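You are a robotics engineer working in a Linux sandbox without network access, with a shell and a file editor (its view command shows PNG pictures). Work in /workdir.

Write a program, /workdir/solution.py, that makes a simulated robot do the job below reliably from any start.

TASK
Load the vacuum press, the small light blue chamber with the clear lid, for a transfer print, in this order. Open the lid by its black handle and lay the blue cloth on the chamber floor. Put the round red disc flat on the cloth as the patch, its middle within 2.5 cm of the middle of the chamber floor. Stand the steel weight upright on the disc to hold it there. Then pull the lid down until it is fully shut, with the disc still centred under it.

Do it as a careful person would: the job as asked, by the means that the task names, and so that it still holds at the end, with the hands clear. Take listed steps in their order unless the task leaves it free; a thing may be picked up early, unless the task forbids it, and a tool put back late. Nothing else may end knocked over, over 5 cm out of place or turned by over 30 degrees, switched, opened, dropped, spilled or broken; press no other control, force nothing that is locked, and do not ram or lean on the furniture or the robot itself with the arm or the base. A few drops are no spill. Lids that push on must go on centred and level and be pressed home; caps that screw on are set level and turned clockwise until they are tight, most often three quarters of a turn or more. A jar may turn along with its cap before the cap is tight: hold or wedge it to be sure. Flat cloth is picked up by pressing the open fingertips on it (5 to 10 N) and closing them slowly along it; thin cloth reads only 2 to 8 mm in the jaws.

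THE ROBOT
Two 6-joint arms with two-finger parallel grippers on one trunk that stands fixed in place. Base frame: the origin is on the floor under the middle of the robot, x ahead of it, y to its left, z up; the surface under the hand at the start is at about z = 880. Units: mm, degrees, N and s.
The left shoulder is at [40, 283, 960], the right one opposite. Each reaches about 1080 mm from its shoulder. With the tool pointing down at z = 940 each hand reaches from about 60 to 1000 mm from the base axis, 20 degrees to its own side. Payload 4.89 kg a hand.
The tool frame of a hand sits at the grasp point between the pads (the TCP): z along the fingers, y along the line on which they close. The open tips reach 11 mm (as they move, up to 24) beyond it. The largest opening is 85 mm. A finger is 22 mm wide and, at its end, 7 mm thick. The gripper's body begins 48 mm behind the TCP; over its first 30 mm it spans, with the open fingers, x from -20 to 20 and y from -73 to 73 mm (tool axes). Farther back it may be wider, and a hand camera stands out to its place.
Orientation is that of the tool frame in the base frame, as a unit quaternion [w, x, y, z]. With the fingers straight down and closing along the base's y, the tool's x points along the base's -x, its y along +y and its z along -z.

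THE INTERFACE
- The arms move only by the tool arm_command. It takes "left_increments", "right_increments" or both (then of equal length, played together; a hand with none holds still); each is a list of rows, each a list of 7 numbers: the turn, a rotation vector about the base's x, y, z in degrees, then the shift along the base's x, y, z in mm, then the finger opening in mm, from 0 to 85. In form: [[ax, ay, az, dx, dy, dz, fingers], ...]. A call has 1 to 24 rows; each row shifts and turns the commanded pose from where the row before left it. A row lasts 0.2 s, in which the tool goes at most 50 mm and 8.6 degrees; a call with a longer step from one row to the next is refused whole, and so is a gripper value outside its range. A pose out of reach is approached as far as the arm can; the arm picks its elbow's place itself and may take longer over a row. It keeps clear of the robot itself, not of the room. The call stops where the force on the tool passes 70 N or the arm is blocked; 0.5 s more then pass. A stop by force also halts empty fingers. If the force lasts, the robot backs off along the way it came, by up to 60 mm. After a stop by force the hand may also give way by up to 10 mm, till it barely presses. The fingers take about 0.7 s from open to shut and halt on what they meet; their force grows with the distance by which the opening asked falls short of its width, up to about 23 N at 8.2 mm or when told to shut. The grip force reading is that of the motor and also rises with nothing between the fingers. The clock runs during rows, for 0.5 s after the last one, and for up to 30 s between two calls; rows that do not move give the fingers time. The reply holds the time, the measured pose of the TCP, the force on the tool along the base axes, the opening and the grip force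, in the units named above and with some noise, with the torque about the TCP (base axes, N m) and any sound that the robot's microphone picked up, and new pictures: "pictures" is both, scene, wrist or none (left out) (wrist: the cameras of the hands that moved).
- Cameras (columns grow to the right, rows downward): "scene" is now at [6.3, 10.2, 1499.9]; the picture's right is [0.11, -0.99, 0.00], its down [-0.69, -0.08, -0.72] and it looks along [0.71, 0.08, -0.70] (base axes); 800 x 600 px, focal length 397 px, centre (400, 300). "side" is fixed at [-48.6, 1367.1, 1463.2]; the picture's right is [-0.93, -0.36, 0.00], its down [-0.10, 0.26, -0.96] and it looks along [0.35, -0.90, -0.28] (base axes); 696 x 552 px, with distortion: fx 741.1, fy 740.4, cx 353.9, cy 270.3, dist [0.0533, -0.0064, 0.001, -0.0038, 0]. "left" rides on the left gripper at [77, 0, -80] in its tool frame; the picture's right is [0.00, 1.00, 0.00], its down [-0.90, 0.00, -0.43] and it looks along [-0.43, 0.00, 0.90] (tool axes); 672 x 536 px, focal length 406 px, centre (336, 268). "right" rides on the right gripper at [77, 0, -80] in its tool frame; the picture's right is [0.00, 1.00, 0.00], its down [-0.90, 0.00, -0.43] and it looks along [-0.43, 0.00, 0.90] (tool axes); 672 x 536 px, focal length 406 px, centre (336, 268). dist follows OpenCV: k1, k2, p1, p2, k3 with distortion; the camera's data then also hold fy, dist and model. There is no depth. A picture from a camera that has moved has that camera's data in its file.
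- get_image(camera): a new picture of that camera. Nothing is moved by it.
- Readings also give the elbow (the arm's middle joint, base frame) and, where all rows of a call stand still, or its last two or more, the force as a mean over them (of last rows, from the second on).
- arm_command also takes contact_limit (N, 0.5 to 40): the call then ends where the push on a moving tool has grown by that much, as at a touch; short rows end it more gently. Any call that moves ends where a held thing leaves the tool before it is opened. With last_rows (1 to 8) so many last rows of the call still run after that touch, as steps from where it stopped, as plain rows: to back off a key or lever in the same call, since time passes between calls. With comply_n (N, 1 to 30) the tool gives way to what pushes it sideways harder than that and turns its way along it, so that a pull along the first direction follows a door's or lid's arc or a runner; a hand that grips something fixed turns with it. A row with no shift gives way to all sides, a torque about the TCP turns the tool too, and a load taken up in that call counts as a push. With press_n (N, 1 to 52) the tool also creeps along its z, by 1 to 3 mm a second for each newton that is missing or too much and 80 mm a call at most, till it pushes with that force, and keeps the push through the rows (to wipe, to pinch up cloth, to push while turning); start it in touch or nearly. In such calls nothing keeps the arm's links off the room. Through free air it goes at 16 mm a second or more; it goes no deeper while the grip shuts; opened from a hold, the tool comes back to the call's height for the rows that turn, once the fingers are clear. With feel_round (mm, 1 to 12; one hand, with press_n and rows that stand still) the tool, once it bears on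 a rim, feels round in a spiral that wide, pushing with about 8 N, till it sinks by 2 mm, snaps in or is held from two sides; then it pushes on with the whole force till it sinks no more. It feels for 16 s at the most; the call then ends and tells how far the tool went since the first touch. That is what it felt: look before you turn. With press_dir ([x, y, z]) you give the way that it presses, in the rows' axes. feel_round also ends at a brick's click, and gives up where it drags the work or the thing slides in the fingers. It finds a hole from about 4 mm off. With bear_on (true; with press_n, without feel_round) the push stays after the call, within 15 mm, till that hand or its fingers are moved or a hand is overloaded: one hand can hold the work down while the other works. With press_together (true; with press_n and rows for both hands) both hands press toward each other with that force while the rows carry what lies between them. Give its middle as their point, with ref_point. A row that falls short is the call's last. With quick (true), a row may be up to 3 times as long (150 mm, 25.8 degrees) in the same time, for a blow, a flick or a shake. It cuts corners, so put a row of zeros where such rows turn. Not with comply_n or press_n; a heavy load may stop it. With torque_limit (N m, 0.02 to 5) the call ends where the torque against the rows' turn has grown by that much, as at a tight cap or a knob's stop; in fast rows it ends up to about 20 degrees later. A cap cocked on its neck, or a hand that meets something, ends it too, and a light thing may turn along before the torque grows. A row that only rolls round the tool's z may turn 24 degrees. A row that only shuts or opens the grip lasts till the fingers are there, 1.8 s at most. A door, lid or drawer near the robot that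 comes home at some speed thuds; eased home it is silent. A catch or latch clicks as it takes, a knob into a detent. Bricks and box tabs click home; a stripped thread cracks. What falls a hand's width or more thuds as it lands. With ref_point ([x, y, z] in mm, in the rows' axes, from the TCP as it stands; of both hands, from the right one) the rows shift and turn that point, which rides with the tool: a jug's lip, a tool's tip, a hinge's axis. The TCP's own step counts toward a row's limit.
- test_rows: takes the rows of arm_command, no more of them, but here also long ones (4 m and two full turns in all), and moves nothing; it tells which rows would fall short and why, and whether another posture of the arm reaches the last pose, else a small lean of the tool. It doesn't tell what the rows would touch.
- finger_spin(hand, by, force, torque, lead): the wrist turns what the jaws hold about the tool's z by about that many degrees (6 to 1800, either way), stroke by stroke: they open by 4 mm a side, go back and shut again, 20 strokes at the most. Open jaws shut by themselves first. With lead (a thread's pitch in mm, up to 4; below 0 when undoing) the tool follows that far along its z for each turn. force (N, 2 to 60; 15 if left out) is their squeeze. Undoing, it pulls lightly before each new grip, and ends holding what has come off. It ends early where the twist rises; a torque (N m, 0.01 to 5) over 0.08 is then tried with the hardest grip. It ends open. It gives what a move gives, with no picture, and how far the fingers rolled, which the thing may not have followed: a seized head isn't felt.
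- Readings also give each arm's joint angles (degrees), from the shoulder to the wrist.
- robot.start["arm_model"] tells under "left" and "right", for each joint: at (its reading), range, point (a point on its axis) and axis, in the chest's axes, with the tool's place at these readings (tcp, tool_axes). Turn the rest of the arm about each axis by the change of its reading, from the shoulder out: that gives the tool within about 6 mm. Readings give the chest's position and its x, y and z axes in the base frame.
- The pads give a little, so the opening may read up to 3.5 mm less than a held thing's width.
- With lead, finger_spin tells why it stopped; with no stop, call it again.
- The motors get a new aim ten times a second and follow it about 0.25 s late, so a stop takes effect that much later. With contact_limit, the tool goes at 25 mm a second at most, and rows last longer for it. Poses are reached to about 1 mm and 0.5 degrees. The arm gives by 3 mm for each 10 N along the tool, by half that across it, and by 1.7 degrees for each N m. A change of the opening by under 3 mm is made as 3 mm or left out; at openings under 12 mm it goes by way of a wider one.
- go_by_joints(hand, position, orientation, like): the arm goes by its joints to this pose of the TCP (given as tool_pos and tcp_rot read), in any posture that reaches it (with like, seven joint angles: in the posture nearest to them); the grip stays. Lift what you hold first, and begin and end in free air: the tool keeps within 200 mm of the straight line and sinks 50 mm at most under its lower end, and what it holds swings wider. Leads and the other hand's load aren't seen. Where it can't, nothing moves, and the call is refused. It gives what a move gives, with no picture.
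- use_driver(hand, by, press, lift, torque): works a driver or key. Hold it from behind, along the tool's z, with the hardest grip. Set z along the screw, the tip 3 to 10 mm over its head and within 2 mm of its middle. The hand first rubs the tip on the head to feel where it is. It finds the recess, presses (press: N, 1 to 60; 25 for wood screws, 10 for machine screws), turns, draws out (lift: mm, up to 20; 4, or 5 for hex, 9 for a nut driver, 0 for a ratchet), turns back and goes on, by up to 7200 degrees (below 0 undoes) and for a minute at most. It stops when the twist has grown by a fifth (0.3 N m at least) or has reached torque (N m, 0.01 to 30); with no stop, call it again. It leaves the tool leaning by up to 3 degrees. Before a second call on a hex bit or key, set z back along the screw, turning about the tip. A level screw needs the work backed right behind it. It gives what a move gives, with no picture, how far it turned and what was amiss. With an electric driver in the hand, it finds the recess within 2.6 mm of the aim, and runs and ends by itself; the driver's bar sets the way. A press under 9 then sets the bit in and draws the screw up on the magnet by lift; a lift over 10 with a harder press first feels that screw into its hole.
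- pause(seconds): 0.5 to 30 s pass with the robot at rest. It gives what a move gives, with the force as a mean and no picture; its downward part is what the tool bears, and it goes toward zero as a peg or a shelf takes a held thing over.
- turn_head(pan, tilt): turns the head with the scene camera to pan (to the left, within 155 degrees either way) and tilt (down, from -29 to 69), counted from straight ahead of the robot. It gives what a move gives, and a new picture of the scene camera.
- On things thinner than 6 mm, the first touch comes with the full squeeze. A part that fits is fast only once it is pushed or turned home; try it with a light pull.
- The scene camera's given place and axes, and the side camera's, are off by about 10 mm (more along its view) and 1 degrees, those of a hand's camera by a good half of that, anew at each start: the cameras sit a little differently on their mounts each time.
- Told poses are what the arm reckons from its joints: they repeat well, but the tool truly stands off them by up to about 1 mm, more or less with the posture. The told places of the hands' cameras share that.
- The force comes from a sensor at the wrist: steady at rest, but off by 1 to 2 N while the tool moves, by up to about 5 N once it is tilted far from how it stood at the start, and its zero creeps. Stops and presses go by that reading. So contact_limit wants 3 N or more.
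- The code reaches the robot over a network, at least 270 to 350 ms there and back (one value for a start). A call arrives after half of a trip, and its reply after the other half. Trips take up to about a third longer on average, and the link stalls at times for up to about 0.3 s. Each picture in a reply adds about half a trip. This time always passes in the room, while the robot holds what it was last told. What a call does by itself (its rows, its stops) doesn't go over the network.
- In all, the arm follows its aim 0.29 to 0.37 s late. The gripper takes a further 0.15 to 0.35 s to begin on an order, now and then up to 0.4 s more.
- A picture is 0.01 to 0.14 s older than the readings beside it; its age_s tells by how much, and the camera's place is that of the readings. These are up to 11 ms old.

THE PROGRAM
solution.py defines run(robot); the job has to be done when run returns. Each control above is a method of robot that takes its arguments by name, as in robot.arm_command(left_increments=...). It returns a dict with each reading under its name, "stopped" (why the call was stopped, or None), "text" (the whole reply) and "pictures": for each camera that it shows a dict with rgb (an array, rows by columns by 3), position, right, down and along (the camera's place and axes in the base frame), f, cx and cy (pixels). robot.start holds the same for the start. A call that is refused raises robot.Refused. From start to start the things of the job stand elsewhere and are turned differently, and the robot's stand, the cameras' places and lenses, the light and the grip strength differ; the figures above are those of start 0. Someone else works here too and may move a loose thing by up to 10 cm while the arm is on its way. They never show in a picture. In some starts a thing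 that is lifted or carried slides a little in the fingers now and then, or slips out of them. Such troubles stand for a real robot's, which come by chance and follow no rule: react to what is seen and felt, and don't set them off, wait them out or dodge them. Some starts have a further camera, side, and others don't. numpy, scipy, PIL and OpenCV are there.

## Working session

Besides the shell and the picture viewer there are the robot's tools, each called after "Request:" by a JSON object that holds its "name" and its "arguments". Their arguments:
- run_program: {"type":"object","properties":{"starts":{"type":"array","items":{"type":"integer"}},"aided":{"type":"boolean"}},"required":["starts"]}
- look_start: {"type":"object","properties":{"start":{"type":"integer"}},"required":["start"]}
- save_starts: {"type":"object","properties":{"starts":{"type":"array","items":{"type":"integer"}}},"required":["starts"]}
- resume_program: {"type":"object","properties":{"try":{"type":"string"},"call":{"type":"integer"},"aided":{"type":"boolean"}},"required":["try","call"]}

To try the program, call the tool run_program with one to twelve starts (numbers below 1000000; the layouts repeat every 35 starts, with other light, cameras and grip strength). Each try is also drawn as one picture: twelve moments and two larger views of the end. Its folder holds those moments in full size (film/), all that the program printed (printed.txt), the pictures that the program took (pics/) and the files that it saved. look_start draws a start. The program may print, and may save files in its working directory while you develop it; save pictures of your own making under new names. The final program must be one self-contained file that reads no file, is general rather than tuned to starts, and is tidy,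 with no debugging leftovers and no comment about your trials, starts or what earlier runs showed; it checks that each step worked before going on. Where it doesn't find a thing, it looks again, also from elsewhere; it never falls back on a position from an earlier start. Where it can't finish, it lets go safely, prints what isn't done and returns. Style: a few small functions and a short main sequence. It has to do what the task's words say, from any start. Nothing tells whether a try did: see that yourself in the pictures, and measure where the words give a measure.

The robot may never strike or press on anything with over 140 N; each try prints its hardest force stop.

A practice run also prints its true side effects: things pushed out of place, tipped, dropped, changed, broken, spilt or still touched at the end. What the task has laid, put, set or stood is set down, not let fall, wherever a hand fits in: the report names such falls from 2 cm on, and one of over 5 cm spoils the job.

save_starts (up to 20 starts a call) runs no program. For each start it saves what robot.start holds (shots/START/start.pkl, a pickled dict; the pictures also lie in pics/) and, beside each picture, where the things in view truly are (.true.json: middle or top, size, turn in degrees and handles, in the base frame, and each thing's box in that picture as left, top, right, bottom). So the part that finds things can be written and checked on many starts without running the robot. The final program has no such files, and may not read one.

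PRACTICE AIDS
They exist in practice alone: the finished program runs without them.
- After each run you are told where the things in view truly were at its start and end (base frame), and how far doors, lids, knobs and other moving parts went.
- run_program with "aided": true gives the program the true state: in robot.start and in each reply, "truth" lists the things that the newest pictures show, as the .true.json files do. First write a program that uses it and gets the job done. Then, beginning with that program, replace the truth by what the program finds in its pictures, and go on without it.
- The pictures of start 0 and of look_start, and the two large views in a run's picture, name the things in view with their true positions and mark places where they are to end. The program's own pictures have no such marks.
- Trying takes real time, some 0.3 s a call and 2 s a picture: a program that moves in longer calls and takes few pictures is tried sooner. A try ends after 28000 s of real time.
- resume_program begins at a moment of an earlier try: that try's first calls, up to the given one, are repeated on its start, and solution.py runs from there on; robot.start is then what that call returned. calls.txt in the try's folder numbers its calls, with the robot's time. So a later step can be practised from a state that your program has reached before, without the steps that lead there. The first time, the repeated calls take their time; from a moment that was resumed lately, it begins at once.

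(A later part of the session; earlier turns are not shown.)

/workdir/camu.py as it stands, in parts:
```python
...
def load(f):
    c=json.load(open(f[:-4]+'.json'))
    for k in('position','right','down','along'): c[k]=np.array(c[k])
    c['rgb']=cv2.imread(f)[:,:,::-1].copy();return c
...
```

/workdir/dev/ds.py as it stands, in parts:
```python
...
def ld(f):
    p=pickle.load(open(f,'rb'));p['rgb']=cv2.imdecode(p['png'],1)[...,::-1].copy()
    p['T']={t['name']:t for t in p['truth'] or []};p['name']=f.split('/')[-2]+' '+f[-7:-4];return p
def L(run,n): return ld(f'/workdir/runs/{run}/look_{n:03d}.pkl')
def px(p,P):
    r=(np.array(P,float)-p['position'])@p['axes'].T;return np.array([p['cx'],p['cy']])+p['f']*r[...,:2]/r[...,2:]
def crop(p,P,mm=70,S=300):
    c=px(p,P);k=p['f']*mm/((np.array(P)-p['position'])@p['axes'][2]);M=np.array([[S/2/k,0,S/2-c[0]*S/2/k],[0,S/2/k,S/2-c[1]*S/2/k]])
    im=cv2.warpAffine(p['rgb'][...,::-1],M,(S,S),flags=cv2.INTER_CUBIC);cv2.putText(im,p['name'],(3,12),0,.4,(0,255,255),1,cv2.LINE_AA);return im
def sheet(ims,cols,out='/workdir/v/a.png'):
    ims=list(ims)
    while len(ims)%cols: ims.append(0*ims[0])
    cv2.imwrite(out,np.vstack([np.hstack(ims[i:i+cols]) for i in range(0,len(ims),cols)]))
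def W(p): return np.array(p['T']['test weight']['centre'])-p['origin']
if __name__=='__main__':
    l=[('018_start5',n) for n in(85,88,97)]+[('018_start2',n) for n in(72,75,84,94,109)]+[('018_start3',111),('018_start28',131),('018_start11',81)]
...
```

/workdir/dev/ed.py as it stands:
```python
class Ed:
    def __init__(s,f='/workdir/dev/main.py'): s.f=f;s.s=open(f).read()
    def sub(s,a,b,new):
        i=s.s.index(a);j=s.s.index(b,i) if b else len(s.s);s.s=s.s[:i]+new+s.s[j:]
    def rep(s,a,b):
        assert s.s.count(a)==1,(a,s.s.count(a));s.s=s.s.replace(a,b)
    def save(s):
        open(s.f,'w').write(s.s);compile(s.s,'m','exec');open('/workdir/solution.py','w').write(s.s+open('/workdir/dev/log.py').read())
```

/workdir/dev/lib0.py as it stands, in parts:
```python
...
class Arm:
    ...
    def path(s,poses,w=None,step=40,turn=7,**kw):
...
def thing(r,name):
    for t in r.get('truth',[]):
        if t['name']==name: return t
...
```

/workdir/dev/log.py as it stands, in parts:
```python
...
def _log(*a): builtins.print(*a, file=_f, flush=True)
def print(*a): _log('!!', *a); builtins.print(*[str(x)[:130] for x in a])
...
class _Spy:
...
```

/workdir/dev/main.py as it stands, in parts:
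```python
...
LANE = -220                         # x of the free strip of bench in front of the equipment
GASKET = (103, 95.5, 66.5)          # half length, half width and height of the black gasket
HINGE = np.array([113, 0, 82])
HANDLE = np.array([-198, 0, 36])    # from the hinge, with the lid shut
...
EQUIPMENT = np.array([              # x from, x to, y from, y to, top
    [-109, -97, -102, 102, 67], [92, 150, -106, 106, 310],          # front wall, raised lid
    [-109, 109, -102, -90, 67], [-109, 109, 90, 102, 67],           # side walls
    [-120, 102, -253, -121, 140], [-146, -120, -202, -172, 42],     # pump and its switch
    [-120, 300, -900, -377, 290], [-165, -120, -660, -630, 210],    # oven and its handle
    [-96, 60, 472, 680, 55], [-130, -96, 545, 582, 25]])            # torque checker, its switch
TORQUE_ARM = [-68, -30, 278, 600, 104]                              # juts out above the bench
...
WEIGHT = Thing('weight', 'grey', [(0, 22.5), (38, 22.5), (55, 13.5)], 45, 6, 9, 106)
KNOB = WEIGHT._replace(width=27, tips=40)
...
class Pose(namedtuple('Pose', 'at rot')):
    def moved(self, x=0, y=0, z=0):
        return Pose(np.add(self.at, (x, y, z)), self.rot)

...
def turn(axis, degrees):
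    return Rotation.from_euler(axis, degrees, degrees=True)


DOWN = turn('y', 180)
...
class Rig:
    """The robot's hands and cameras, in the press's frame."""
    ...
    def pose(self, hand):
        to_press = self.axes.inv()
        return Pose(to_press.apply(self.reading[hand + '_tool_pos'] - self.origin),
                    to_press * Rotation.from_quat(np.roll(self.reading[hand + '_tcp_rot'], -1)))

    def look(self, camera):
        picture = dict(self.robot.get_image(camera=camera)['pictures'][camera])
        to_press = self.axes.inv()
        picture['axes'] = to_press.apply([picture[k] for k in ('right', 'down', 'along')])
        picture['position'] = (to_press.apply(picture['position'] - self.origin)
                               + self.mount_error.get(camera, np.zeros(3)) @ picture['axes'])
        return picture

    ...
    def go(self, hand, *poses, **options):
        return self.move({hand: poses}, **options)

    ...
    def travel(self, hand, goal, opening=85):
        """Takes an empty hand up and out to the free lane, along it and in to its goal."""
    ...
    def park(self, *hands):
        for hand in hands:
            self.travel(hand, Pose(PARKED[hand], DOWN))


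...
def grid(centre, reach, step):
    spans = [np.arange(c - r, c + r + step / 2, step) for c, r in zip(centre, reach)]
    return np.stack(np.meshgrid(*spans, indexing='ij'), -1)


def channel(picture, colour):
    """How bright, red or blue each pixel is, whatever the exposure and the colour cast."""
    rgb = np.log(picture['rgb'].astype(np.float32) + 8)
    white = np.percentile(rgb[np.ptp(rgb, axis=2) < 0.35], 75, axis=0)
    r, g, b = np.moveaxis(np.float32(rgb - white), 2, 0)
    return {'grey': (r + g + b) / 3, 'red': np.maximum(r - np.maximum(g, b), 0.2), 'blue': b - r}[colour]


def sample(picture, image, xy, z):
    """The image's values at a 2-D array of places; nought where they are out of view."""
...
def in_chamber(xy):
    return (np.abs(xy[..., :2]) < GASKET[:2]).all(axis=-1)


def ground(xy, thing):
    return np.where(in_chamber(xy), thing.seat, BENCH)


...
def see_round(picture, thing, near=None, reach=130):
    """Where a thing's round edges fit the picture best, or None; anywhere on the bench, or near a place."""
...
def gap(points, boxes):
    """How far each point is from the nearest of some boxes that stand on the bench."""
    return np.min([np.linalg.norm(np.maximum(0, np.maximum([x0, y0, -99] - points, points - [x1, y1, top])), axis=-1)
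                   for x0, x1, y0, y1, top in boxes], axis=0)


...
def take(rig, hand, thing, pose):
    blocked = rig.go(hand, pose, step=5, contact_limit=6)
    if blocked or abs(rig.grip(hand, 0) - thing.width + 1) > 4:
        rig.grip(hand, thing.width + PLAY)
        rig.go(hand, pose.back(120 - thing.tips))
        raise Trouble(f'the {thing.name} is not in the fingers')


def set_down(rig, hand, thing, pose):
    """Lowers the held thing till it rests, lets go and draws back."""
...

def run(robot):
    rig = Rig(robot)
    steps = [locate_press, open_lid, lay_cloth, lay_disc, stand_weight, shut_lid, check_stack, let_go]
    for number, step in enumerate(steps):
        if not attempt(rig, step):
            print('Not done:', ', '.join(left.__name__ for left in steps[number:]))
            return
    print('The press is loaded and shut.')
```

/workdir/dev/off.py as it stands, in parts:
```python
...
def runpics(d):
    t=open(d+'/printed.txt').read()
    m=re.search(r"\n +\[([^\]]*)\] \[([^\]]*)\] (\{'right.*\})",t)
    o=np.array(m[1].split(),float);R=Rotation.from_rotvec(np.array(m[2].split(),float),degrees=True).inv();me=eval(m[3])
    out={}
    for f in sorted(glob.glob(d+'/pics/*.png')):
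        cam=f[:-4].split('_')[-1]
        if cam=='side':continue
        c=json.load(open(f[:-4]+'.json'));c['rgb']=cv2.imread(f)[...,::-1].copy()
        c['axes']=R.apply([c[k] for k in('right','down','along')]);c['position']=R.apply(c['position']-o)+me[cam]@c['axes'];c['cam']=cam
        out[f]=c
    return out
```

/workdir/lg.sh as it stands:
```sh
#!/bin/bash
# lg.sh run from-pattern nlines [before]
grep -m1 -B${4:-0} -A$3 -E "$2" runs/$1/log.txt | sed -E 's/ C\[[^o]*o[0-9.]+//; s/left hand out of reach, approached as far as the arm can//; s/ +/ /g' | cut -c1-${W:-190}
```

View /workdir/v/a.png

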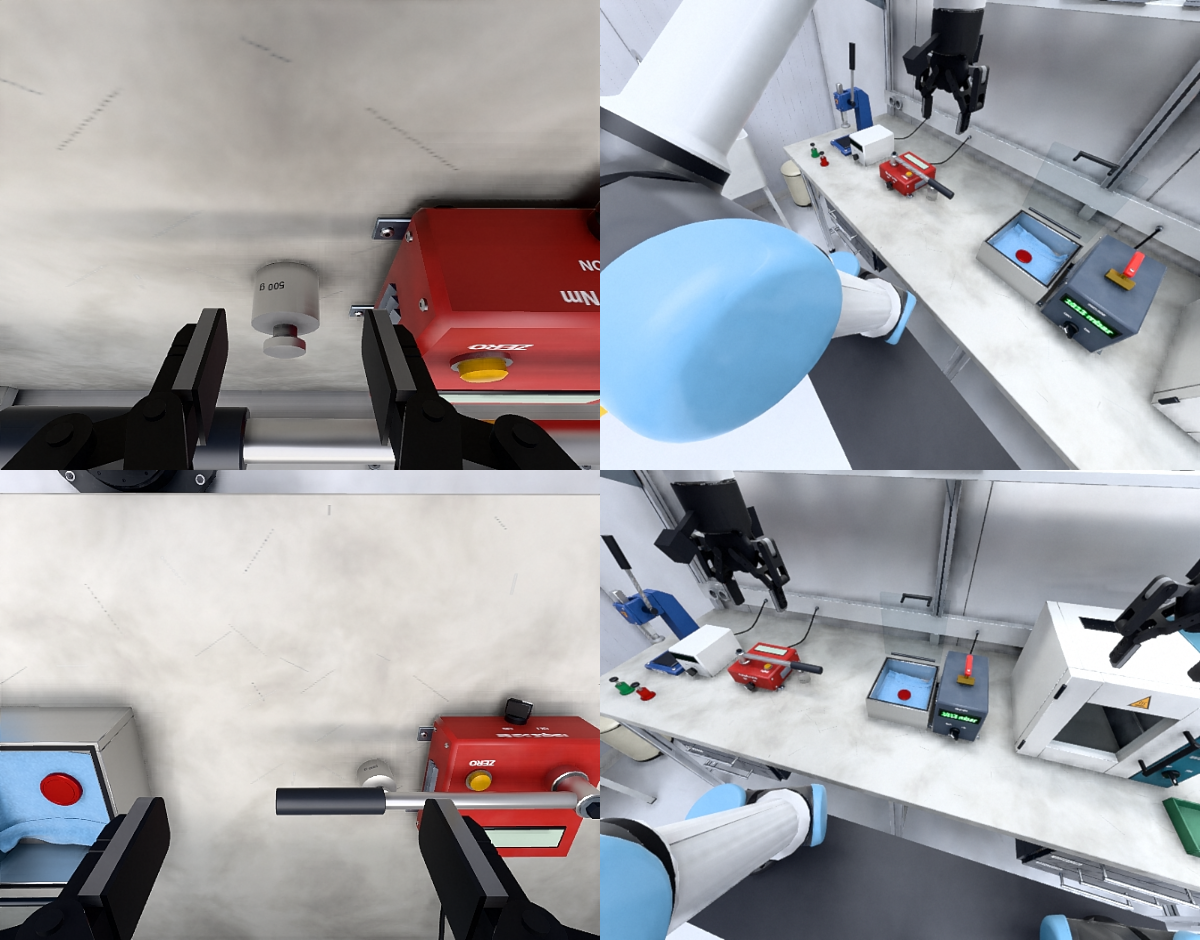

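```bash
cd /workdir/dev && cat > e1.py <<'EOF'
from ed import Ed
e=Ed()
e.rep("""    seen = see_round(rig.look(hand), thing, place, 40)
""","""    seen = place if in_chamber(place) else see_round(rig.look(hand), thing, place, 40)
""")
e.rep('''    """Brings the hand just above a thing and aims anew from there."""''','''    """Brings the hand just above a thing and aims anew from there, unless the chamber's wall hides it."""''')
e.rep("""    for hand, y in (('left', 60), ('left', 300), ('right', -200), ('right', -480)):
        rig.park('left' if hand == 'right' else 'right')
        rig.travel(hand, Pose((LANE, y, 300), DOWN))
""","""    for hand, x, y in (('left', LANE, 60), ('left', LANE, 300), ('left', 20, 330),
                       ('right', LANE, -200), ('right', LANE, -480)):
        rig.park('left' if hand == 'right' else 'right')
        rig.travel(hand, Pose((x, y, 260), DOWN))
""")
e.rep("above = Pose((min(place[0], -200), place[1], 160), DOWN)","above = Pose((min(place[0], 0 if hand == 'left' else -200), place[1], 160), DOWN)")
e.rep("""KNOB.width, (0, 15, 30, 45))
        take(rig, hand, KNOB, pose)
        rig.go(hand, pose.moved(z=10), pose.moved(x=out, z=10), step=15)
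        set_down(rig, hand, KNOB, pose.moved(x=out))
""","""KNOB.width, (-15, 0, 15, 30, 45))
        take(rig, hand, KNOB, pose)
        aside = min(0, ALLEY - place[1]) if place[0] > TORQUE_ARM[0] else 0
        rig.go(hand, pose.moved(z=10), pose.moved(0, aside, 10), pose.moved(out, aside, 10), step=15)
        set_down(rig, hand, KNOB, pose.moved(out, aside))
""")
e.rep("lean / 5), pose, room","abs(lean) / 5), pose, room")
e.rep("ahead = turn('z', yaw).apply([8, 0, 11]) * np.sin(np.radians(lean))","ahead = turn('z', yaw).apply([8, 0, 11 * np.sign(lean)]) * np.sin(np.radians(lean))")
e.rep("TURNING_PLACE =","ALLEY = 190                                                         # y of the way past its tip\nTURNING_PLACE =")
e.rep("""            up = rig.pose(hand).moved(z=30)
""","""            x, y, z = rig.pose(hand).at
            up = rig.pose(hand).moved(z=max(30, 170 - z) if x > -170 and abs(y) < 120 else 30)
""")
e.save()
EOF
python e1.py && cat > mkres.py <<'EOF'
"""mkres.py RUN 'python code with rig' -> solution.py for a resume"""
import sys,re
run,code=sys.argv[1:3]
l=[x for x in open(f'/workdir/runs/{run}/log.txt') if "'scene': array" in x][-1]
o=[float(v) for v in re.findall(r'\[([^\]]*)\]',l)[0].split()];yaw=float(re.findall(r'\[([^\]]*)\]',l)[1].split()[2])
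me=l[l.index('{'):].strip().replace('array','np.array')
s=open('/workdir/dev/main.py').read()+open('/workdir/dev/log.py').read()+f'''
def run(robot):
    rig = Rig(_Spy(robot)); rig.origin = np.array({o}); rig.axes = turn('z', {yaw}); rig.mount_error = {me}; rig.lid = 84
    _log('    ', rig.origin, rig.axes.as_rotvec(degrees=True), rig.mount_error)
    {code}
'''
compile(s,'s','exec');open('/workdir/solution.py','w').write(s)
EOF
python mkres.py 020_start11 'rig.disc = np.array([-2, 2, 1.]); attempt(rig, stand_weight, 3); let_go(rig)' && tail -4 ../solution.py
```

```text
def run(robot):
    rig = Rig(_Spy(robot)); rig.origin = np.array([570.1, 158.4, 900.0]); rig.axes = turn('z', -0.7); rig.mount_error = {'right': np.array([ 1.3, 12.3, -0.4]), 'scene': np.array([-0.6, -5.9, 25.6]), 'left': np.array([  6. ,  -7.6, -10.3])}; rig.lid = 84
    _log('    ', rig.origin, rig.axes.as_rotvec(degrees=True), rig.mount_error)
    rig.disc = np.array([-2, 2, 1.]); attempt(rig, stand_weight, 3); let_go(rig)
```

Request:
{"name": "resume_program", "arguments": {"try": "020_start11", "call": 86, "aided": true}}

```text
start 11: the program ran to its end; ended at 316 s after 52 calls; force stops 0; side effects: none; picture: runs/021_start11/film.png
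truly, at the start (base frame, mm): vacuum chamber lid middle [566.0, 157.0, 975.0], turned to -0.0 degrees (shut 0.0, open 100.0); lens cloth middle [337.0, 162.0, 881.0], its own corners [[444.0, 65.0, 884.0], [436.0, 263.0, 881.0], [237.0, 255.0, 881.0], [246.0, 59.0, 882.0]], 100% lying open; vacuum chamber floor top [568.0, 157.0, 900.0], turned -90.0 degrees; metal disc middle [393.0, -134.0, 884.0], turned 82.0 degrees; test weight middle [470.0, 571.0, 908.0], turned -67.0 degrees; vent valve middle [568.0, -30.0, 1072.0], turned to 0.0 degrees (shut 0.0, open 90.0); vacuum pump switch middle [437.0, -30.0, 925.0], turned to 0.0 degrees (shut 0.0, open 90.0); curing oven door middle [461.0, -370.0, 1032.0], turned to 0.0 degrees (shut 0.0, open 115.0)
truly, at the end (base frame, mm): vacuum chamber lid middle [663.0, 157.0, 1096.0], turned to 84.3 degrees (shut 0.0, open 100.0); lens cloth middle [597.0, 157.0, 904.0], its own corners [[492.0, 70.0, 901.0], [520.0, 247.0, 927.0], [639.0, 243.0, 907.0], [626.0, 68.0, 932.0]], 72% lying open; vacuum chamber floor top [568.0, 157.0, 900.0], turned -90.0 degrees; metal disc middle [566.0, 159.0, 905.0], turned 81.0 degrees; test weight middle [407.0, 351.0, 908.0], turned -68.0 degrees; curing oven door middle [461.0, -370.0, 1032.0], turned to 0.0 degrees (shut 0.0, open 115.0); vent valve middle [568.0, -30.0, 1072.0], turned to 0.0 degrees (shut 0.0, open 90.0); torque arm middle [518.0, 599.0, 986.0], turned to -0.0 degrees (shut 0.0, open 25.0); oven temperature dial middle [437.0, -570.0, 1050.0], turned to 0.0 degrees (shut 0.0, open 120.0); vacuum pump switch middle [437.0, -30.0, 925.0], turned to 0.0 degrees (shut 0.0, open 90.0)
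truly, parts that move: vacuum chamber lid turns from 0 (shut) to 100 (open) degrees: -0 at the start, -0 to 84.3 on the way, 84.3 at the end; vent valve turns from 0 (shut) to 90 (open) degrees: 0 at the start, 0 to 0 on the way, 0 at the end; vacuum pump switch turns from 0 (shut) to 90 (open) degrees: 0 at the start, 0 to 0 on the way, 0 at the end; curing oven door turns from 0 (shut) to 115 (open) degrees: 0 at the start, 0 to 0 on the way, 0 at the end; torque arm turns from 0 (shut) to 25 (open) degrees: -0 at the start, -0 to -0 on the way, -0 at the end; oven temperature dial turns from 0 (shut) to 120 (open) degrees: 0 at the start, 0 to 0 on the way, 0 at the end; torque checker zero button slides from 0 (shut) to 4 (open) mm: -0 at the start, -0 to -0 on the way, -0 at the end; torque checker power switch turns from 0 (shut) to 90 (open) degrees: -0 at the start, -0 to -0 on the way, -0 at the end
stand_weight: the weight has been moved
stand_weight: the weight has been moved
stand_weight: the weight has been moved
```

```bash
cd /workdir && ./lg.sh 021_start11 '== stand_weight' 62 | grep -v 'reach (45'
```

```text
== stand_weight
 #2 img scene lid 84.3 C[26.9 -1.1 4. ] [[-77, -89, 1], [-51, 88, 27], [68, 85, 7], [57, -90, 32]] top32.0 o0.72 F[-2.1 -1.4 0. ] D[-4.1 0.5 5. ] t0 W[-15.1 405.4 8. ] t0
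 see_round weight None {'score': 0.26}
 #4 img scene 
 see_round weight None {'score': 0.28}
 #6 img scene 
 see_round weight None {'score': 0.37}
 #7 t230 l n16 [-40.3 0.4 180.1] F[ 0.2 -0.2 -0.2] w84.8/0.1 J[14 4 94 99 90 14] 
 #8 img left 
 see_round weight None {'score': 0.35}
 #9 t234 l n11 [-219.6 59.5 259.5] F[0.1 0. 0.7] w84.8/0.1 J[ 12 -22 105 83 90 12] 
 #10 img left 
 see_round weight None {'score': 0.27}
 #11 t237 l n11 [-220. 300.7 260.3] F[ 0.2 -0.6 0.3] w84.8/0.0 J[-35 -31 110 78 90 -36] 
 #12 img left 
 see_round weight [-12. 406. -20.] {'score': 0.43}
 #13 t242 l n13 [-11.8 406.3 160. ] F[-0.1 0.5 0.8] w84.8/0.0 J[-31 3 99 102 90 -32] 
 #14 img left 
 see_round weight [-13. 409. -20.] {'score': 0.52}
== bring_out
 reach (27, (-15, 0, 15, 30, 45)) [ -9.1 409. 45.2] [-96.6 0. 25.9] 5
 #15 t247 l n17 [ 11.9 408.3 122.9] F[ 0.5 -0.1 -0.7] w84.8/0.0 J[-27 16 88 90 97 -27] 
 #16 t248 l n2 [ -2. 408.7 75.4] F[ 0.4 0.2 -0.1] w48.8/0.0 J[-27 16 95 97 97 -27] 
 #17 img left 
 see_round weight [-13. 409. -20.] {'score': 0.6}
 #18 t251 l n7 [ -8.4 409.6 45.4] F[ 1.1 -0.1 -0.6] w48.8/0.0 J[-28 16 99 102 97 -28] conta=6 
 #19 t253 l n1 [ -8.5 409.3 45.5] F[-0.2 -1.6 -0.1] w26.8/21.3 J[-28 16 99 102 97 -28] 
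 #20 t256 l n14 [ -9.9 219.5 54.9] F[ 0.2 -0.2 -5.5] w26.8/21.7 J[ -9 13 101 99 93 -10] 
 #21 t260 l n13 [-158.8 190.6 54.9] F[ 0.8 -0.5 -5. ] w26.8/22.1 J[ -9 -7 122 101 92 -9] 
 #22 t262 l n9 [-159. 190.4 45.6] F[ 1.4 -0.7 -3.6] w26.8/21.8 J[ -9 -6 123 102 92 -9] conta=3 TOUCH 
 #23 t264 l n1 [-159.1 190.4 45.6] F[ 1.1 -0.4 -0.3] w41.6/0.1 J[ -9 -6 123 102 92 -9] 
 #24 t265 l n4 [-141.2 190.1 113.7] F[ 0.7 0.3 -0.7] w41.6/0.1 J[ -8 -8 114 92 92 -9] 
 set_down 0.35317059222879266 
 #25 t269 l n12 [-229.7 220.1 399.2] F[ 0.1 -0.2 0. ] w85.2/0.1 J[-20 -26 85 59 90 -21] 
 #27 img scene W[-165.4 190.6 8. ] t0
 see_round weight [-162. 192. -20.] {'score': 0.66}
 #28 t275 l n12 [-162.2 192.1 160. ] F[0. 0.4 0. ] w85.2/0.0 J[-11 -22 119 97 90 -12] 
 #29 img left 
 see_round weight [-176. 199. -20.] {'score': 0.6}
 #30 t278 l n7 [-176.2 199.4 121.9] F[ 0.1 -0.2 0.6] w85.2/0.0 J[-13 -23 126 103 90 -14] 
 #31 t280 l n2 [-176. 198.2 71.2] F[-0.3 0.2 0.7] w67.2/0.0 J[-13 -21 132 112 90 -14] 
 #32 img left 
 see_round weight [-165. 194. -20.] {'score': 0.72}
 #33 t282 l n2 [-176.4 199.5 122.3] F[-0.1 0.7 0.5] w67.2/0.0 J[-13 -23 126 103 90 -14] 
!! stand_weight: the weight has been moved
== let_go
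 #34 t285 l n12 [-229.8 220.3 399.8] F[ 0. -0.1 0.4] w85.2/0.1 J[-20 -26 85 59 90 -20] 
```

```bash
cd /workdir/dev && python - <<'EOF'
from ds import *
ims=[]
def draw(p,P,mm=55,S=400):
    im=crop(p,P,mm,S);return im
for n in (29,32,14,17):
    p=L('021_start11',n);P=np.array([-165,191,8.]) if n>20 else np.array([-15,405,8.])
    q=see_round(p,WEIGHT,P)
    pp=dict(p);rgb=p['rgb'].copy()
    for h,r in WEIGHT.rings:
        for a in np.arange(0,6.28,.4):
            u=px(p,q+[r*np.cos(a),r*np.sin(a),h]).round().astype(int);rgb[u[1],u[0]]=(255,0,0)
    pp['rgb']=rgb;ims.append(draw(pp,P));print(q)
sheet(ims,4)
EOF
```

```text
[-176.  199.  -20.]
[-165.  194.  -20.]
[-13. 409. -20.]
[-13. 409. -20.]
```

View /workdir/v/a.png

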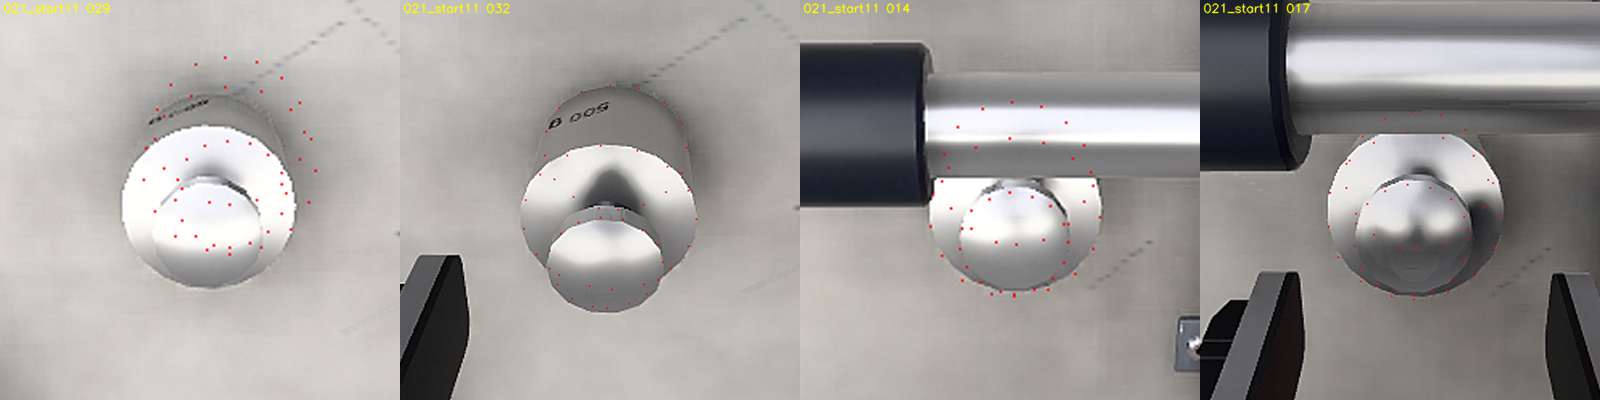

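```bash
cd /workdir/dev && cat > t5.py <<'EOF'
from ds import *
import os
from multiprocessing import Pool
def collect():
    out=[]
    for f in sorted(glob.glob('/workdir/runs/*/look_*.pkl')):
        d=pickle.load(open(f,'rb'))
        if 'axes' not in d or not d.get('truth'): continue
        run=os.path.dirname(f)
        if int(run.split('/')[-1][:3])<16: continue
        l=[x for x in open(run+'/log.txt') if "'scene': array" in x]
        if not l: continue
        import re
        br=re.findall(r'\[([^\]]*)\]',l[-1]);o=np.array(br[0].split(),float);yaw=float(br[1].split()[2])
        if np.abs(o-d['origin']).max()>.2: continue
        T={t['name']:t for t in d['truth']}
        r={'f':f,'cam':d['cam']}
        for k,n,h in(('W','test weight',28),('D','metal disc',4)):
            if n in T:
                P=turn('z',-yaw).apply(np.array(T[n]['centre'])-o)-[0,0,h];u=px(d,P)
                r[k]=P;r[k+'t']=T[n]['tilt'];r[k+'d']=np.linalg.norm(P-d['position']);r[k+'in']=bool(30<u[0]<2*d['cx']-30 and 30<u[1]<2*d['cy']-30)
        r['down']=d['axes'][2][2]
        out.append(r)
    return out
if __name__=='__main__':
    o=collect();pickle.dump(o,open('idx.pkl','wb'));print(len(o),sum('W' in r for r in o),os.cpu_count())
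EOF
python t5.py && cat > t6.py <<'EOF'
from ds import *
from multiprocessing import Pool
cv2.setNumThreads(1)
idx=pickle.load(open('idx.pkl','rb'))
def see(picture, thing, near=None, reach=130, hp=0, half=False, eps=.008):
    if near is None: step, rings, xy = 2, thing.rings, grid((-130, 0), (240, 780), 2)
    else: step, rings, xy = 1, thing.rings if half else thing.rings[-2:], grid(near[:2], (reach + 30,) * 2, 1)
    image, floor, score = channel(picture, thing.colour), ground(xy, thing), 0
    tot=0
    for height, radius in rings:
        raw=sample(picture, image, xy, floor + height)
        view = cv2.GaussianBlur(raw, (0, 0), 0.3 + 1 / step)
        if hp: view=view-cv2.GaussianBlur(raw,(0,0),hp*(0.3+1/step))
        slope = np.dstack(np.gradient(view, step)) @ [1, 1j]
        edges = slope ** 2 / (np.abs(slope) ** 2 + (eps if thing.colour == 'grey' else 0.03) ** 2)
        spokes = grid((0, 0), (30, 30), step) @ [1, 1j]
        band = np.exp(-0.5 * ((np.abs(spokes) - radius) / 1.2) ** 2)
        w=radius
        if half and height==0 and near is not None:
            e=(picture['position']-near)[:2]@[1,1j];band=band*((spokes*np.conj(e)).real>0);w=radius/2
        ring = band * np.exp(2j * np.angle(spokes)) / band.sum() * w;tot+=w
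        for part in (np.real, np.imag):
            score = score + cv2.filter2D(part(edges).copy(), -1, part(ring).copy(), borderType=cv2.BORDER_CONSTANT)
    score/=tot
    for colour in {'red', 'blue'} - {thing.colour}:
        score[sample(picture, channel(picture, colour), xy, floor + height) > 0.4] = 0
    score[(gap(np.dstack([xy, floor]), EQUIPMENT) < 18) | (xy[..., 0] < -345)] = 0
    return xy,score
V=eval(sys.argv[1])
def job(r):
    p=ld(r['f']);out=[]
    near=None if r['cam']=='scene' or r['Wd']>330 else r['W']
    for v in V:
        xy,s=see(p,WEIGHT,near,**v);d=np.linalg.norm(xy-r['W'][:2],axis=2);lim=7 if near is not None else 14
        b=np.unravel_index(s.argmax(),s.shape)
        out.append((s[d<=lim].max(),s[d>lim].max(),s[d>35].max(),d[b]))
    return out
if __name__=='__main__':
    rs=[r for r in idx if r.get('Win') and r['Wt']<5 and (r['cam']=='scene' or (r['Wd']<420 and r['down']<-.6)) and (r['W'][2]<-15 or 0<r['W'][2]<14) and '020_start11' not in r['f']]
    res=np.array(Pool(8).map(job,rs))
    kind=np.array([r['cam'][0].replace('r','l')+('' if r['cam']=='scene' else 'far' if r['Wd']>330 else 'mid' if r['Wd']>200 else 'near')+('C' if r['W'][2]>0 else '') for r in rs])
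    for k in np.unique(kind):
        for i,v in enumerate(V):
            x=res[kind==k,i];m=x[:,0]-x[:,1]
            print(k,len(x),v,'true',np.percentile(x[:,0],[0,10,50]).round(2).tolist(),'margin',np.percentile(m,[0,10,50]).round(2).tolist(),'false',np.percentile(x[:,2],[50,100]).round(2).tolist(),'wrong',int((m<0).sum()))
    pickle.dump((rs,res,kind),open('t6.pkl','wb'))
EOF
time python t6.py "[{},{'half':True},{'hp':3},{'hp':3,'half':True},{'eps':.02},{'eps':.02,'half':True}]"
```

```text
658 658 2
lfar 1 {} true [0.44, 0.44, 0.44] margin [0.11, 0.11, 0.11] false [0.33, 0.33] wrong 0
lfar 1 {'half': True} true [0.44, 0.44, 0.44] margin [0.11, 0.11, 0.11] false [0.33, 0.33] wrong 0
lfar 1 {'hp': 3} true [0.58, 0.58, 0.58] margin [0.31, 0.31, 0.31] false [0.27, 0.27] wrong 0
lfar 1 {'hp': 3, 'half': True} true [0.58, 0.58, 0.58] margin [0.31, 0.31, 0.31] false [0.27, 0.27] wrong 0
lfar 1 {'eps': 0.02} true [0.38, 0.38, 0.38] margin [0.1, 0.1, 0.1] false [0.28, 0.28] wrong 0
lfar 1 {'eps': 0.02, 'half': True} true [0.38, 0.38, 0.38] margin [0.1, 0.1, 0.1] false [0.28, 0.28] wrong 0
lfarC 28 {} true [0.37, 0.38, 0.44] margin [0.05, 0.07, 0.09] false [0.33, 0.36] wrong 0
lfarC 28 {'half': True} true [0.37, 0.38, 0.44] margin [0.05, 0.07, 0.09] false [0.33, 0.36] wrong 0
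lfarC 28 {'hp': 3} true [0.41, 0.42, 0.46] margin [0.06, 0.1, 0.17] false [0.28, 0.36] wrong 0
lfarC 28 {'hp': 3, 'half': True} true [0.41, 0.42, 0.46] margin [0.06, 0.1, 0.17] false [0.28, 0.36] wrong 0
lfarC 28 {'eps': 0.02} true [0.35, 0.36, 0.4] margin [0.06, 0.06, 0.12] false [0.28, 0.34] wrong 0
lfarC 28 {'eps': 0.02, 'half': True} true [0.35, 0.36, 0.4] margin [0.06, 0.06, 0.12] false [0.28, 0.34] wrong 0
lmid 55 {} true [0.53, 0.56, 0.67] margin [-0.03, 0.04, 0.16] false [0.25, 0.41] wrong 4
lmid 55 {'half': True} true [0.44, 0.54, 0.64] margin [-0.03, -0.01, 0.12] false [0.22, 0.41] wrong 9
lmid 55 {'hp': 3} true [0.48, 0.61, 0.68] margin [-0.01, 0.01, 0.15] false [0.27, 0.35] wrong 2
lmid 55 {'hp': 3, 'half': True} true [0.4, 0.59, 0.65] margin [0.05, 0.1, 0.16] false [0.27, 0.32] wrong 0
lmid 55 {'eps': 0.02} true [0.47, 0.5, 0.61] margin [0.03, 0.08, 0.18] false [0.21, 0.37] wrong 0
lmid 55 {'eps': 0.02, 'half': True} true [0.39, 0.47, 0.57] margin [0.01, 0.05, 0.13] false [0.21, 0.36] wrong 0
lmidC 44 {} true [0.42, 0.56, 0.62] margin [-0.01, 0.01, 0.08] false [0.28, 0.51] wrong 2
lmidC 44 {'half': True} true [0.47, 0.63, 0.67] margin [-0.01, 0.0, 0.06] false [0.33, 0.52] wrong 2
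lmidC 44 {'hp': 3} true [0.4, 0.58, 0.62] margin [0.05, 0.11, 0.14] false [0.27, 0.41] wrong 0
lmidC 44 {'hp': 3, 'half': True} true [0.47, 0.62, 0.67] margin [0.04, 0.09, 0.13] false [0.25, 0.37] wrong 0
lmidC 44 {'eps': 0.02} true [0.37, 0.49, 0.55] margin [-0.01, 0.0, 0.07] false [0.23, 0.43] wrong 3
lmidC 44 {'eps': 0.02, 'half': True} true [0.43, 0.56, 0.61] margin [-0.01, 0.0, 0.06] false [0.29, 0.43] wrong 2
lnear 23 {} true [0.52, 0.54, 0.61] margin [0.02, 0.09, 0.16] false [0.29, 0.36] wrong 0
lnear 23 {'half': True} true [0.5, 0.56, 0.6] margin [0.01, 0.06, 0.11] false [0.24, 0.32] wrong 0
lnear 23 {'hp': 3} true [0.53, 0.59, 0.64] margin [0.05, 0.11, 0.19] false [0.29, 0.34] wrong 0
lnear 23 {'hp': 3, 'half': True} true [0.54, 0.57, 0.62] margin [0.04, 0.14, 0.2] false [0.26, 0.3] wrong 0
lnear 23 {'eps': 0.02} true [0.46, 0.48, 0.56] margin [0.07, 0.08, 0.17] false [0.27, 0.32] wrong 0
lnear 23 {'eps': 0.02, 'half': True} true [0.43, 0.49, 0.54] margin [0.02, 0.08, 0.13] false [0.21, 0.26] wrong 0
s 94 {} true [0.19, 0.48, 0.59] margin [-0.07, 0.1, 0.25] false [0.28, 0.38] wrong 5
s 94 {'half': True} true [0.19, 0.48, 0.59] margin [-0.07, 0.1, 0.25] false [0.28, 0.38] wrong 5
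s 94 {'hp': 3} true [0.11, 0.39, 0.47] margin [-0.14, 0.09, 0.18] false [0.27, 0.34] wrong 3
s 94 {'hp': 3, 'half': True} true [0.11, 0.39, 0.47] margin [-0.14, 0.09, 0.18] false [0.27, 0.34] wrong 3
s 94 {'eps': 0.02} true [0.12, 0.4, 0.5] margin [-0.12, 0.08, 0.2] false [0.25, 0.33] wrong 2
s 94 {'eps': 0.02, 'half': True} true [0.12, 0.4, 0.5] margin [-0.12, 0.08, 0.2] false [0.25, 0.33] wrong 2
real	3m15.952s
user	6m16.505s
sys	0m8.038s
```

```bash
cd /workdir/dev && sed -i 's/hp\*(0.3+1\/step)/hp/; s/if half and height==0/if half==1 and height==0/' t6.py && sed -i "s/    pickle.dump((rs,res,kind)/    for r,x,k in zip(rs,res,kind):\n        if k!='lfarC' and (x[0,0]<.47 or x[0,0]-x[0,1]<.06 or x[0,2]>.36): print(k,r['f'][14:],r['W'],x[0].round(2).tolist())\n    pickle.dump((rs,res,kind)/" t6.py && time python t6.py "[{'hp':4,'half':1},{'hp':4,'half':2},{'hp':6,'half':1},{'hp':4,'half':1,'eps':.005}]" | grep -v lfar
```

```text
lmid 55 {'hp': 4, 'half': 1} true [0.4, 0.59, 0.65] margin [0.05, 0.1, 0.17] false [0.27, 0.33] wrong 0
lmid 55 {'hp': 4, 'half': 2} true [0.33, 0.43, 0.51] margin [0.05, 0.08, 0.14] false [0.22, 0.33] wrong 0
lmid 55 {'hp': 6, 'half': 1} true [0.39, 0.61, 0.67] margin [0.03, 0.08, 0.14] false [0.29, 0.34] wrong 0
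lmid 55 {'hp': 4, 'half': 1, 'eps': 0.005} true [0.42, 0.61, 0.68] margin [0.04, 0.09, 0.15] false [0.28, 0.35] wrong 0
lmidC 44 {'hp': 4, 'half': 1} true [0.47, 0.62, 0.67] margin [0.04, 0.1, 0.13] false [0.25, 0.37] wrong 0
lmidC 44 {'hp': 4, 'half': 2} true [0.42, 0.47, 0.49] margin [0.04, 0.06, 0.09] false [0.23, 0.35] wrong 0
lmidC 44 {'hp': 6, 'half': 1} true [0.48, 0.64, 0.7] margin [0.04, 0.1, 0.14] false [0.25, 0.36] wrong 0
lmidC 44 {'hp': 4, 'half': 1, 'eps': 0.005} true [0.49, 0.64, 0.69] margin [0.05, 0.09, 0.13] false [0.26, 0.38] wrong 0
lnear 23 {'hp': 4, 'half': 1} true [0.54, 0.58, 0.63] margin [0.04, 0.14, 0.2] false [0.25, 0.3] wrong 0
lnear 23 {'hp': 4, 'half': 2} true [0.44, 0.45, 0.48] margin [0.02, 0.12, 0.16] false [0.22, 0.31] wrong 0
lnear 23 {'hp': 6, 'half': 1} true [0.57, 0.59, 0.65] margin [0.07, 0.12, 0.19] false [0.26, 0.3] wrong 0
lnear 23 {'hp': 4, 'half': 1, 'eps': 0.005} true [0.56, 0.61, 0.65] margin [0.03, 0.12, 0.2] false [0.26, 0.33] wrong 0
s 94 {'hp': 4, 'half': 1} true [0.15, 0.43, 0.52] margin [-0.13, 0.06, 0.17] false [0.31, 0.43] wrong 2
s 94 {'hp': 4, 'half': 2} true [0.15, 0.43, 0.52] margin [-0.13, 0.06, 0.17] false [0.31, 0.43] wrong 2
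s 94 {'hp': 6, 'half': 1} true [0.19, 0.43, 0.54] margin [-0.1, 0.07, 0.18] false [0.33, 0.45] wrong 3
s 94 {'hp': 4, 'half': 1, 'eps': 0.005} true [0.18, 0.46, 0.54] margin [-0.11, 0.07, 0.17] false [0.33, 0.47] wrong 3
s 018_start11/look_051.pkl [-101.1  412.9  -20. ] [0.43, 0.43, 0.43, 5.95]
s 018_start11/look_060.pkl [-101.1  412.9  -20. ] [0.43, 0.38, 0.38, 5.95]
s 018_start11/look_079.pkl [-101.1  412.9  -20. ] [0.43, 0.29, 0.29, 5.95]
s 018_start11/look_087.pkl [-101.1  412.9  -20. ] [0.42, 0.29, 0.29, 5.95]
s 018_start11/look_095.pkl [-101.1  412.9  -20. ] [0.43, 0.28, 0.28, 5.95]
s 018_start11/look_103.pkl [-101.1  412.9  -20. ] [0.43, 0.3, 0.3, 5.95]
s 018_start11/look_111.pkl [-101.1  412.9  -20. ] [0.43, 0.3, 0.3, 5.95]
s 018_start11/look_119.pkl [-101.1  412.9  -20. ] [0.44, 0.3, 0.3, 5.95]
s 018_start11/look_127.pkl [-101.1  412.9  -20. ] [0.44, 0.29, 0.29, 5.95]
s 018_start11/look_135.pkl [-101.1  412.9  -20. ] [0.45, 0.28, 0.28, 5.95]
s 018_start2/look_051.pkl [-314.2  211.1  -20. ] [0.59, 0.4, 0.4, 3.43]
s 018_start23/look_063.pkl [-274.1  203.7  -20. ] [0.6, 0.38, 0.38, 1.66]
s 018_start28/look_051.pkl [-132.2  424.9  -20. ] [0.52, 0.41, 0.41, 10.02]
s 018_start28/look_063.pkl [-132.2  424.9  -20. ] [0.51, 0.39, 0.39, 10.02]
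s 018_start28/look_072.pkl [-132.2  424.9  -20. ] [0.52, 0.37, 0.37, 10.02]
s 018_start28/look_084.pkl [-132.2  424.9  -20. ] [0.51, 0.37, 0.37, 10.02]
s 018_start28/look_096.pkl [-132.2  424.9  -20. ] [0.5, 0.36, 0.36, 10.02]
s 018_start28/look_109.pkl [-132.2  424.9  -20. ] [0.52, 0.37, 0.37, 10.02]
s 018_start28/look_126.pkl [-132.2  424.9  -20. ] [0.51, 0.37, 0.37, 10.02]
s 018_start29/look_051.pkl [-175.1  136.8  -20. ] [0.59, 0.38, 0.38, 6.06]
s 018_start31/look_050.pkl [-112.1  412.3  -20. ] [0.42, 0.3, 0.3, 8.64]
s 018_start31/look_069.pkl [-112.1  412.3  -20. ] [0.43, 0.31, 0.31, 8.64]
s 018_start4/look_051.pkl [-108.3  419.   -20. ] [0.45, 0.44, 0.27, 13.61]
s 018_start4/look_064.pkl [-108.3  419.   -20. ] [0.44, 0.42, 0.36, 13.61]
s 018_start4/look_083.pkl [-108.3  419.   -20. ] [0.45, 0.43, 0.23, 13.61]
s 018_start4/look_097.pkl [-238.3  418.7  -20. ] [0.55, 0.57, 0.24, 14.54]
s 020_start1/look_050.pkl [-315.2  448.6  -20. ] [0.55, 0.39, 0.39, 4.67]
lmidC 020_start1/look_093.pkl [1.2 0.5 9. ] [0.47, 0.43, 0.34, 4.12]
s 020_start10/look_059.pkl [-235.4  435.1  -20. ] [0.55, 0.38, 0.38, 1.78]
s 020_start10/look_071.pkl [-235.4  435.1  -20. ] [0.56, 0.4, 0.4, 1.78]
s 020_start10/look_088.pkl [-235.4  435.1  -20. ] [0.55, 0.36, 0.36, 1.78]
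s 020_start19/look_050.pkl [-238.5  331.8  -20. ] [0.49, 0.38, 0.38, 7.85]
s 020_start19/look_062.pkl [-238.5  331.8  -20. ] [0.49, 0.36, 0.36, 7.85]
s 020_start27/look_050.pkl [-232.5  232.9  -20. ] [0.55, 0.37, 0.37, 2.65]
s 020_start27/look_062.pkl [-232.5  232.9  -20. ] [0.56, 0.4, 0.4, 2.65]
s 020_start28/look_050.pkl [-131.9  424.8  -20. ] [0.47, 0.41, 0.41, 9.95]
lnear 020_start28/look_073.pkl [-131.9  424.8  -20. ] [0.6, 0.56, 0.2, 3.16]
lmidC 020_start5/look_104.pkl [-1.5 -0.9  9. ] [0.56, 0.46, 0.37, 1.41]
s 020_start7/look_050.pkl [-131.   234.8  -20. ] [0.57, 0.38, 0.38, 3.27]
s 020_start8/look_072.pkl [-312.1  400.3  -20. ] [0.47, 0.33, 0.33, 8.3]
s 020_start8/look_076.pkl [-312.1  400.3  -20. ] [0.45, 0.22, 0.22, 0.32]
s 020_start8/look_090.pkl [-312.1  400.3  -20. ] [0.43, 0.23, 0.23, 0.32]
s 020_start8/look_104.pkl [-312.1  400.3  -20. ] [0.45, 0.23, 0.23, 0.32]
s 020_start8/look_114.pkl [-312.1  400.3  -20. ] [0.43, 0.37, 0.37, 8.3]
s 020_start8/look_118.pkl [-312.1  400.3  -20. ] [0.45, 0.23, 0.23, 0.32]
s 020_start8/look_128.pkl [-312.1  400.3  -20. ] [0.44, 0.32, 0.32, 8.3]
s 020_start8/look_132.pkl [-312.1  400.3  -20. ] [0.44, 0.25, 0.25, 0.32]
s 020_start8/look_142.pkl [-312.1  400.3  -20. ] [0.45, 0.3, 0.3, 8.3]
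s 020_start8/look_146.pkl [-312.1  400.3  -20. ] [0.44, 0.24, 0.24, 0.32]
s 021_start11/look_002.pkl [-15.1 405.4 -20. ] [0.15, 0.28, 0.28, 320.94]
s 021_start11/look_006.pkl [-15.1 405.4 -20. ] [0.3, 0.25, 0.25, 2.76]
lmid 021_start11/look_014.pkl [-15.1 405.4 -20. ] [0.4, 0.32, 0.25, 4.12]
lmid 021_start11/look_047.pkl [-165.4  190.6  -20. ] [0.58, 0.53, 0.24, 3.0]
real	2m16.956s
user	4m23.283s
sys	0m5.897s
```

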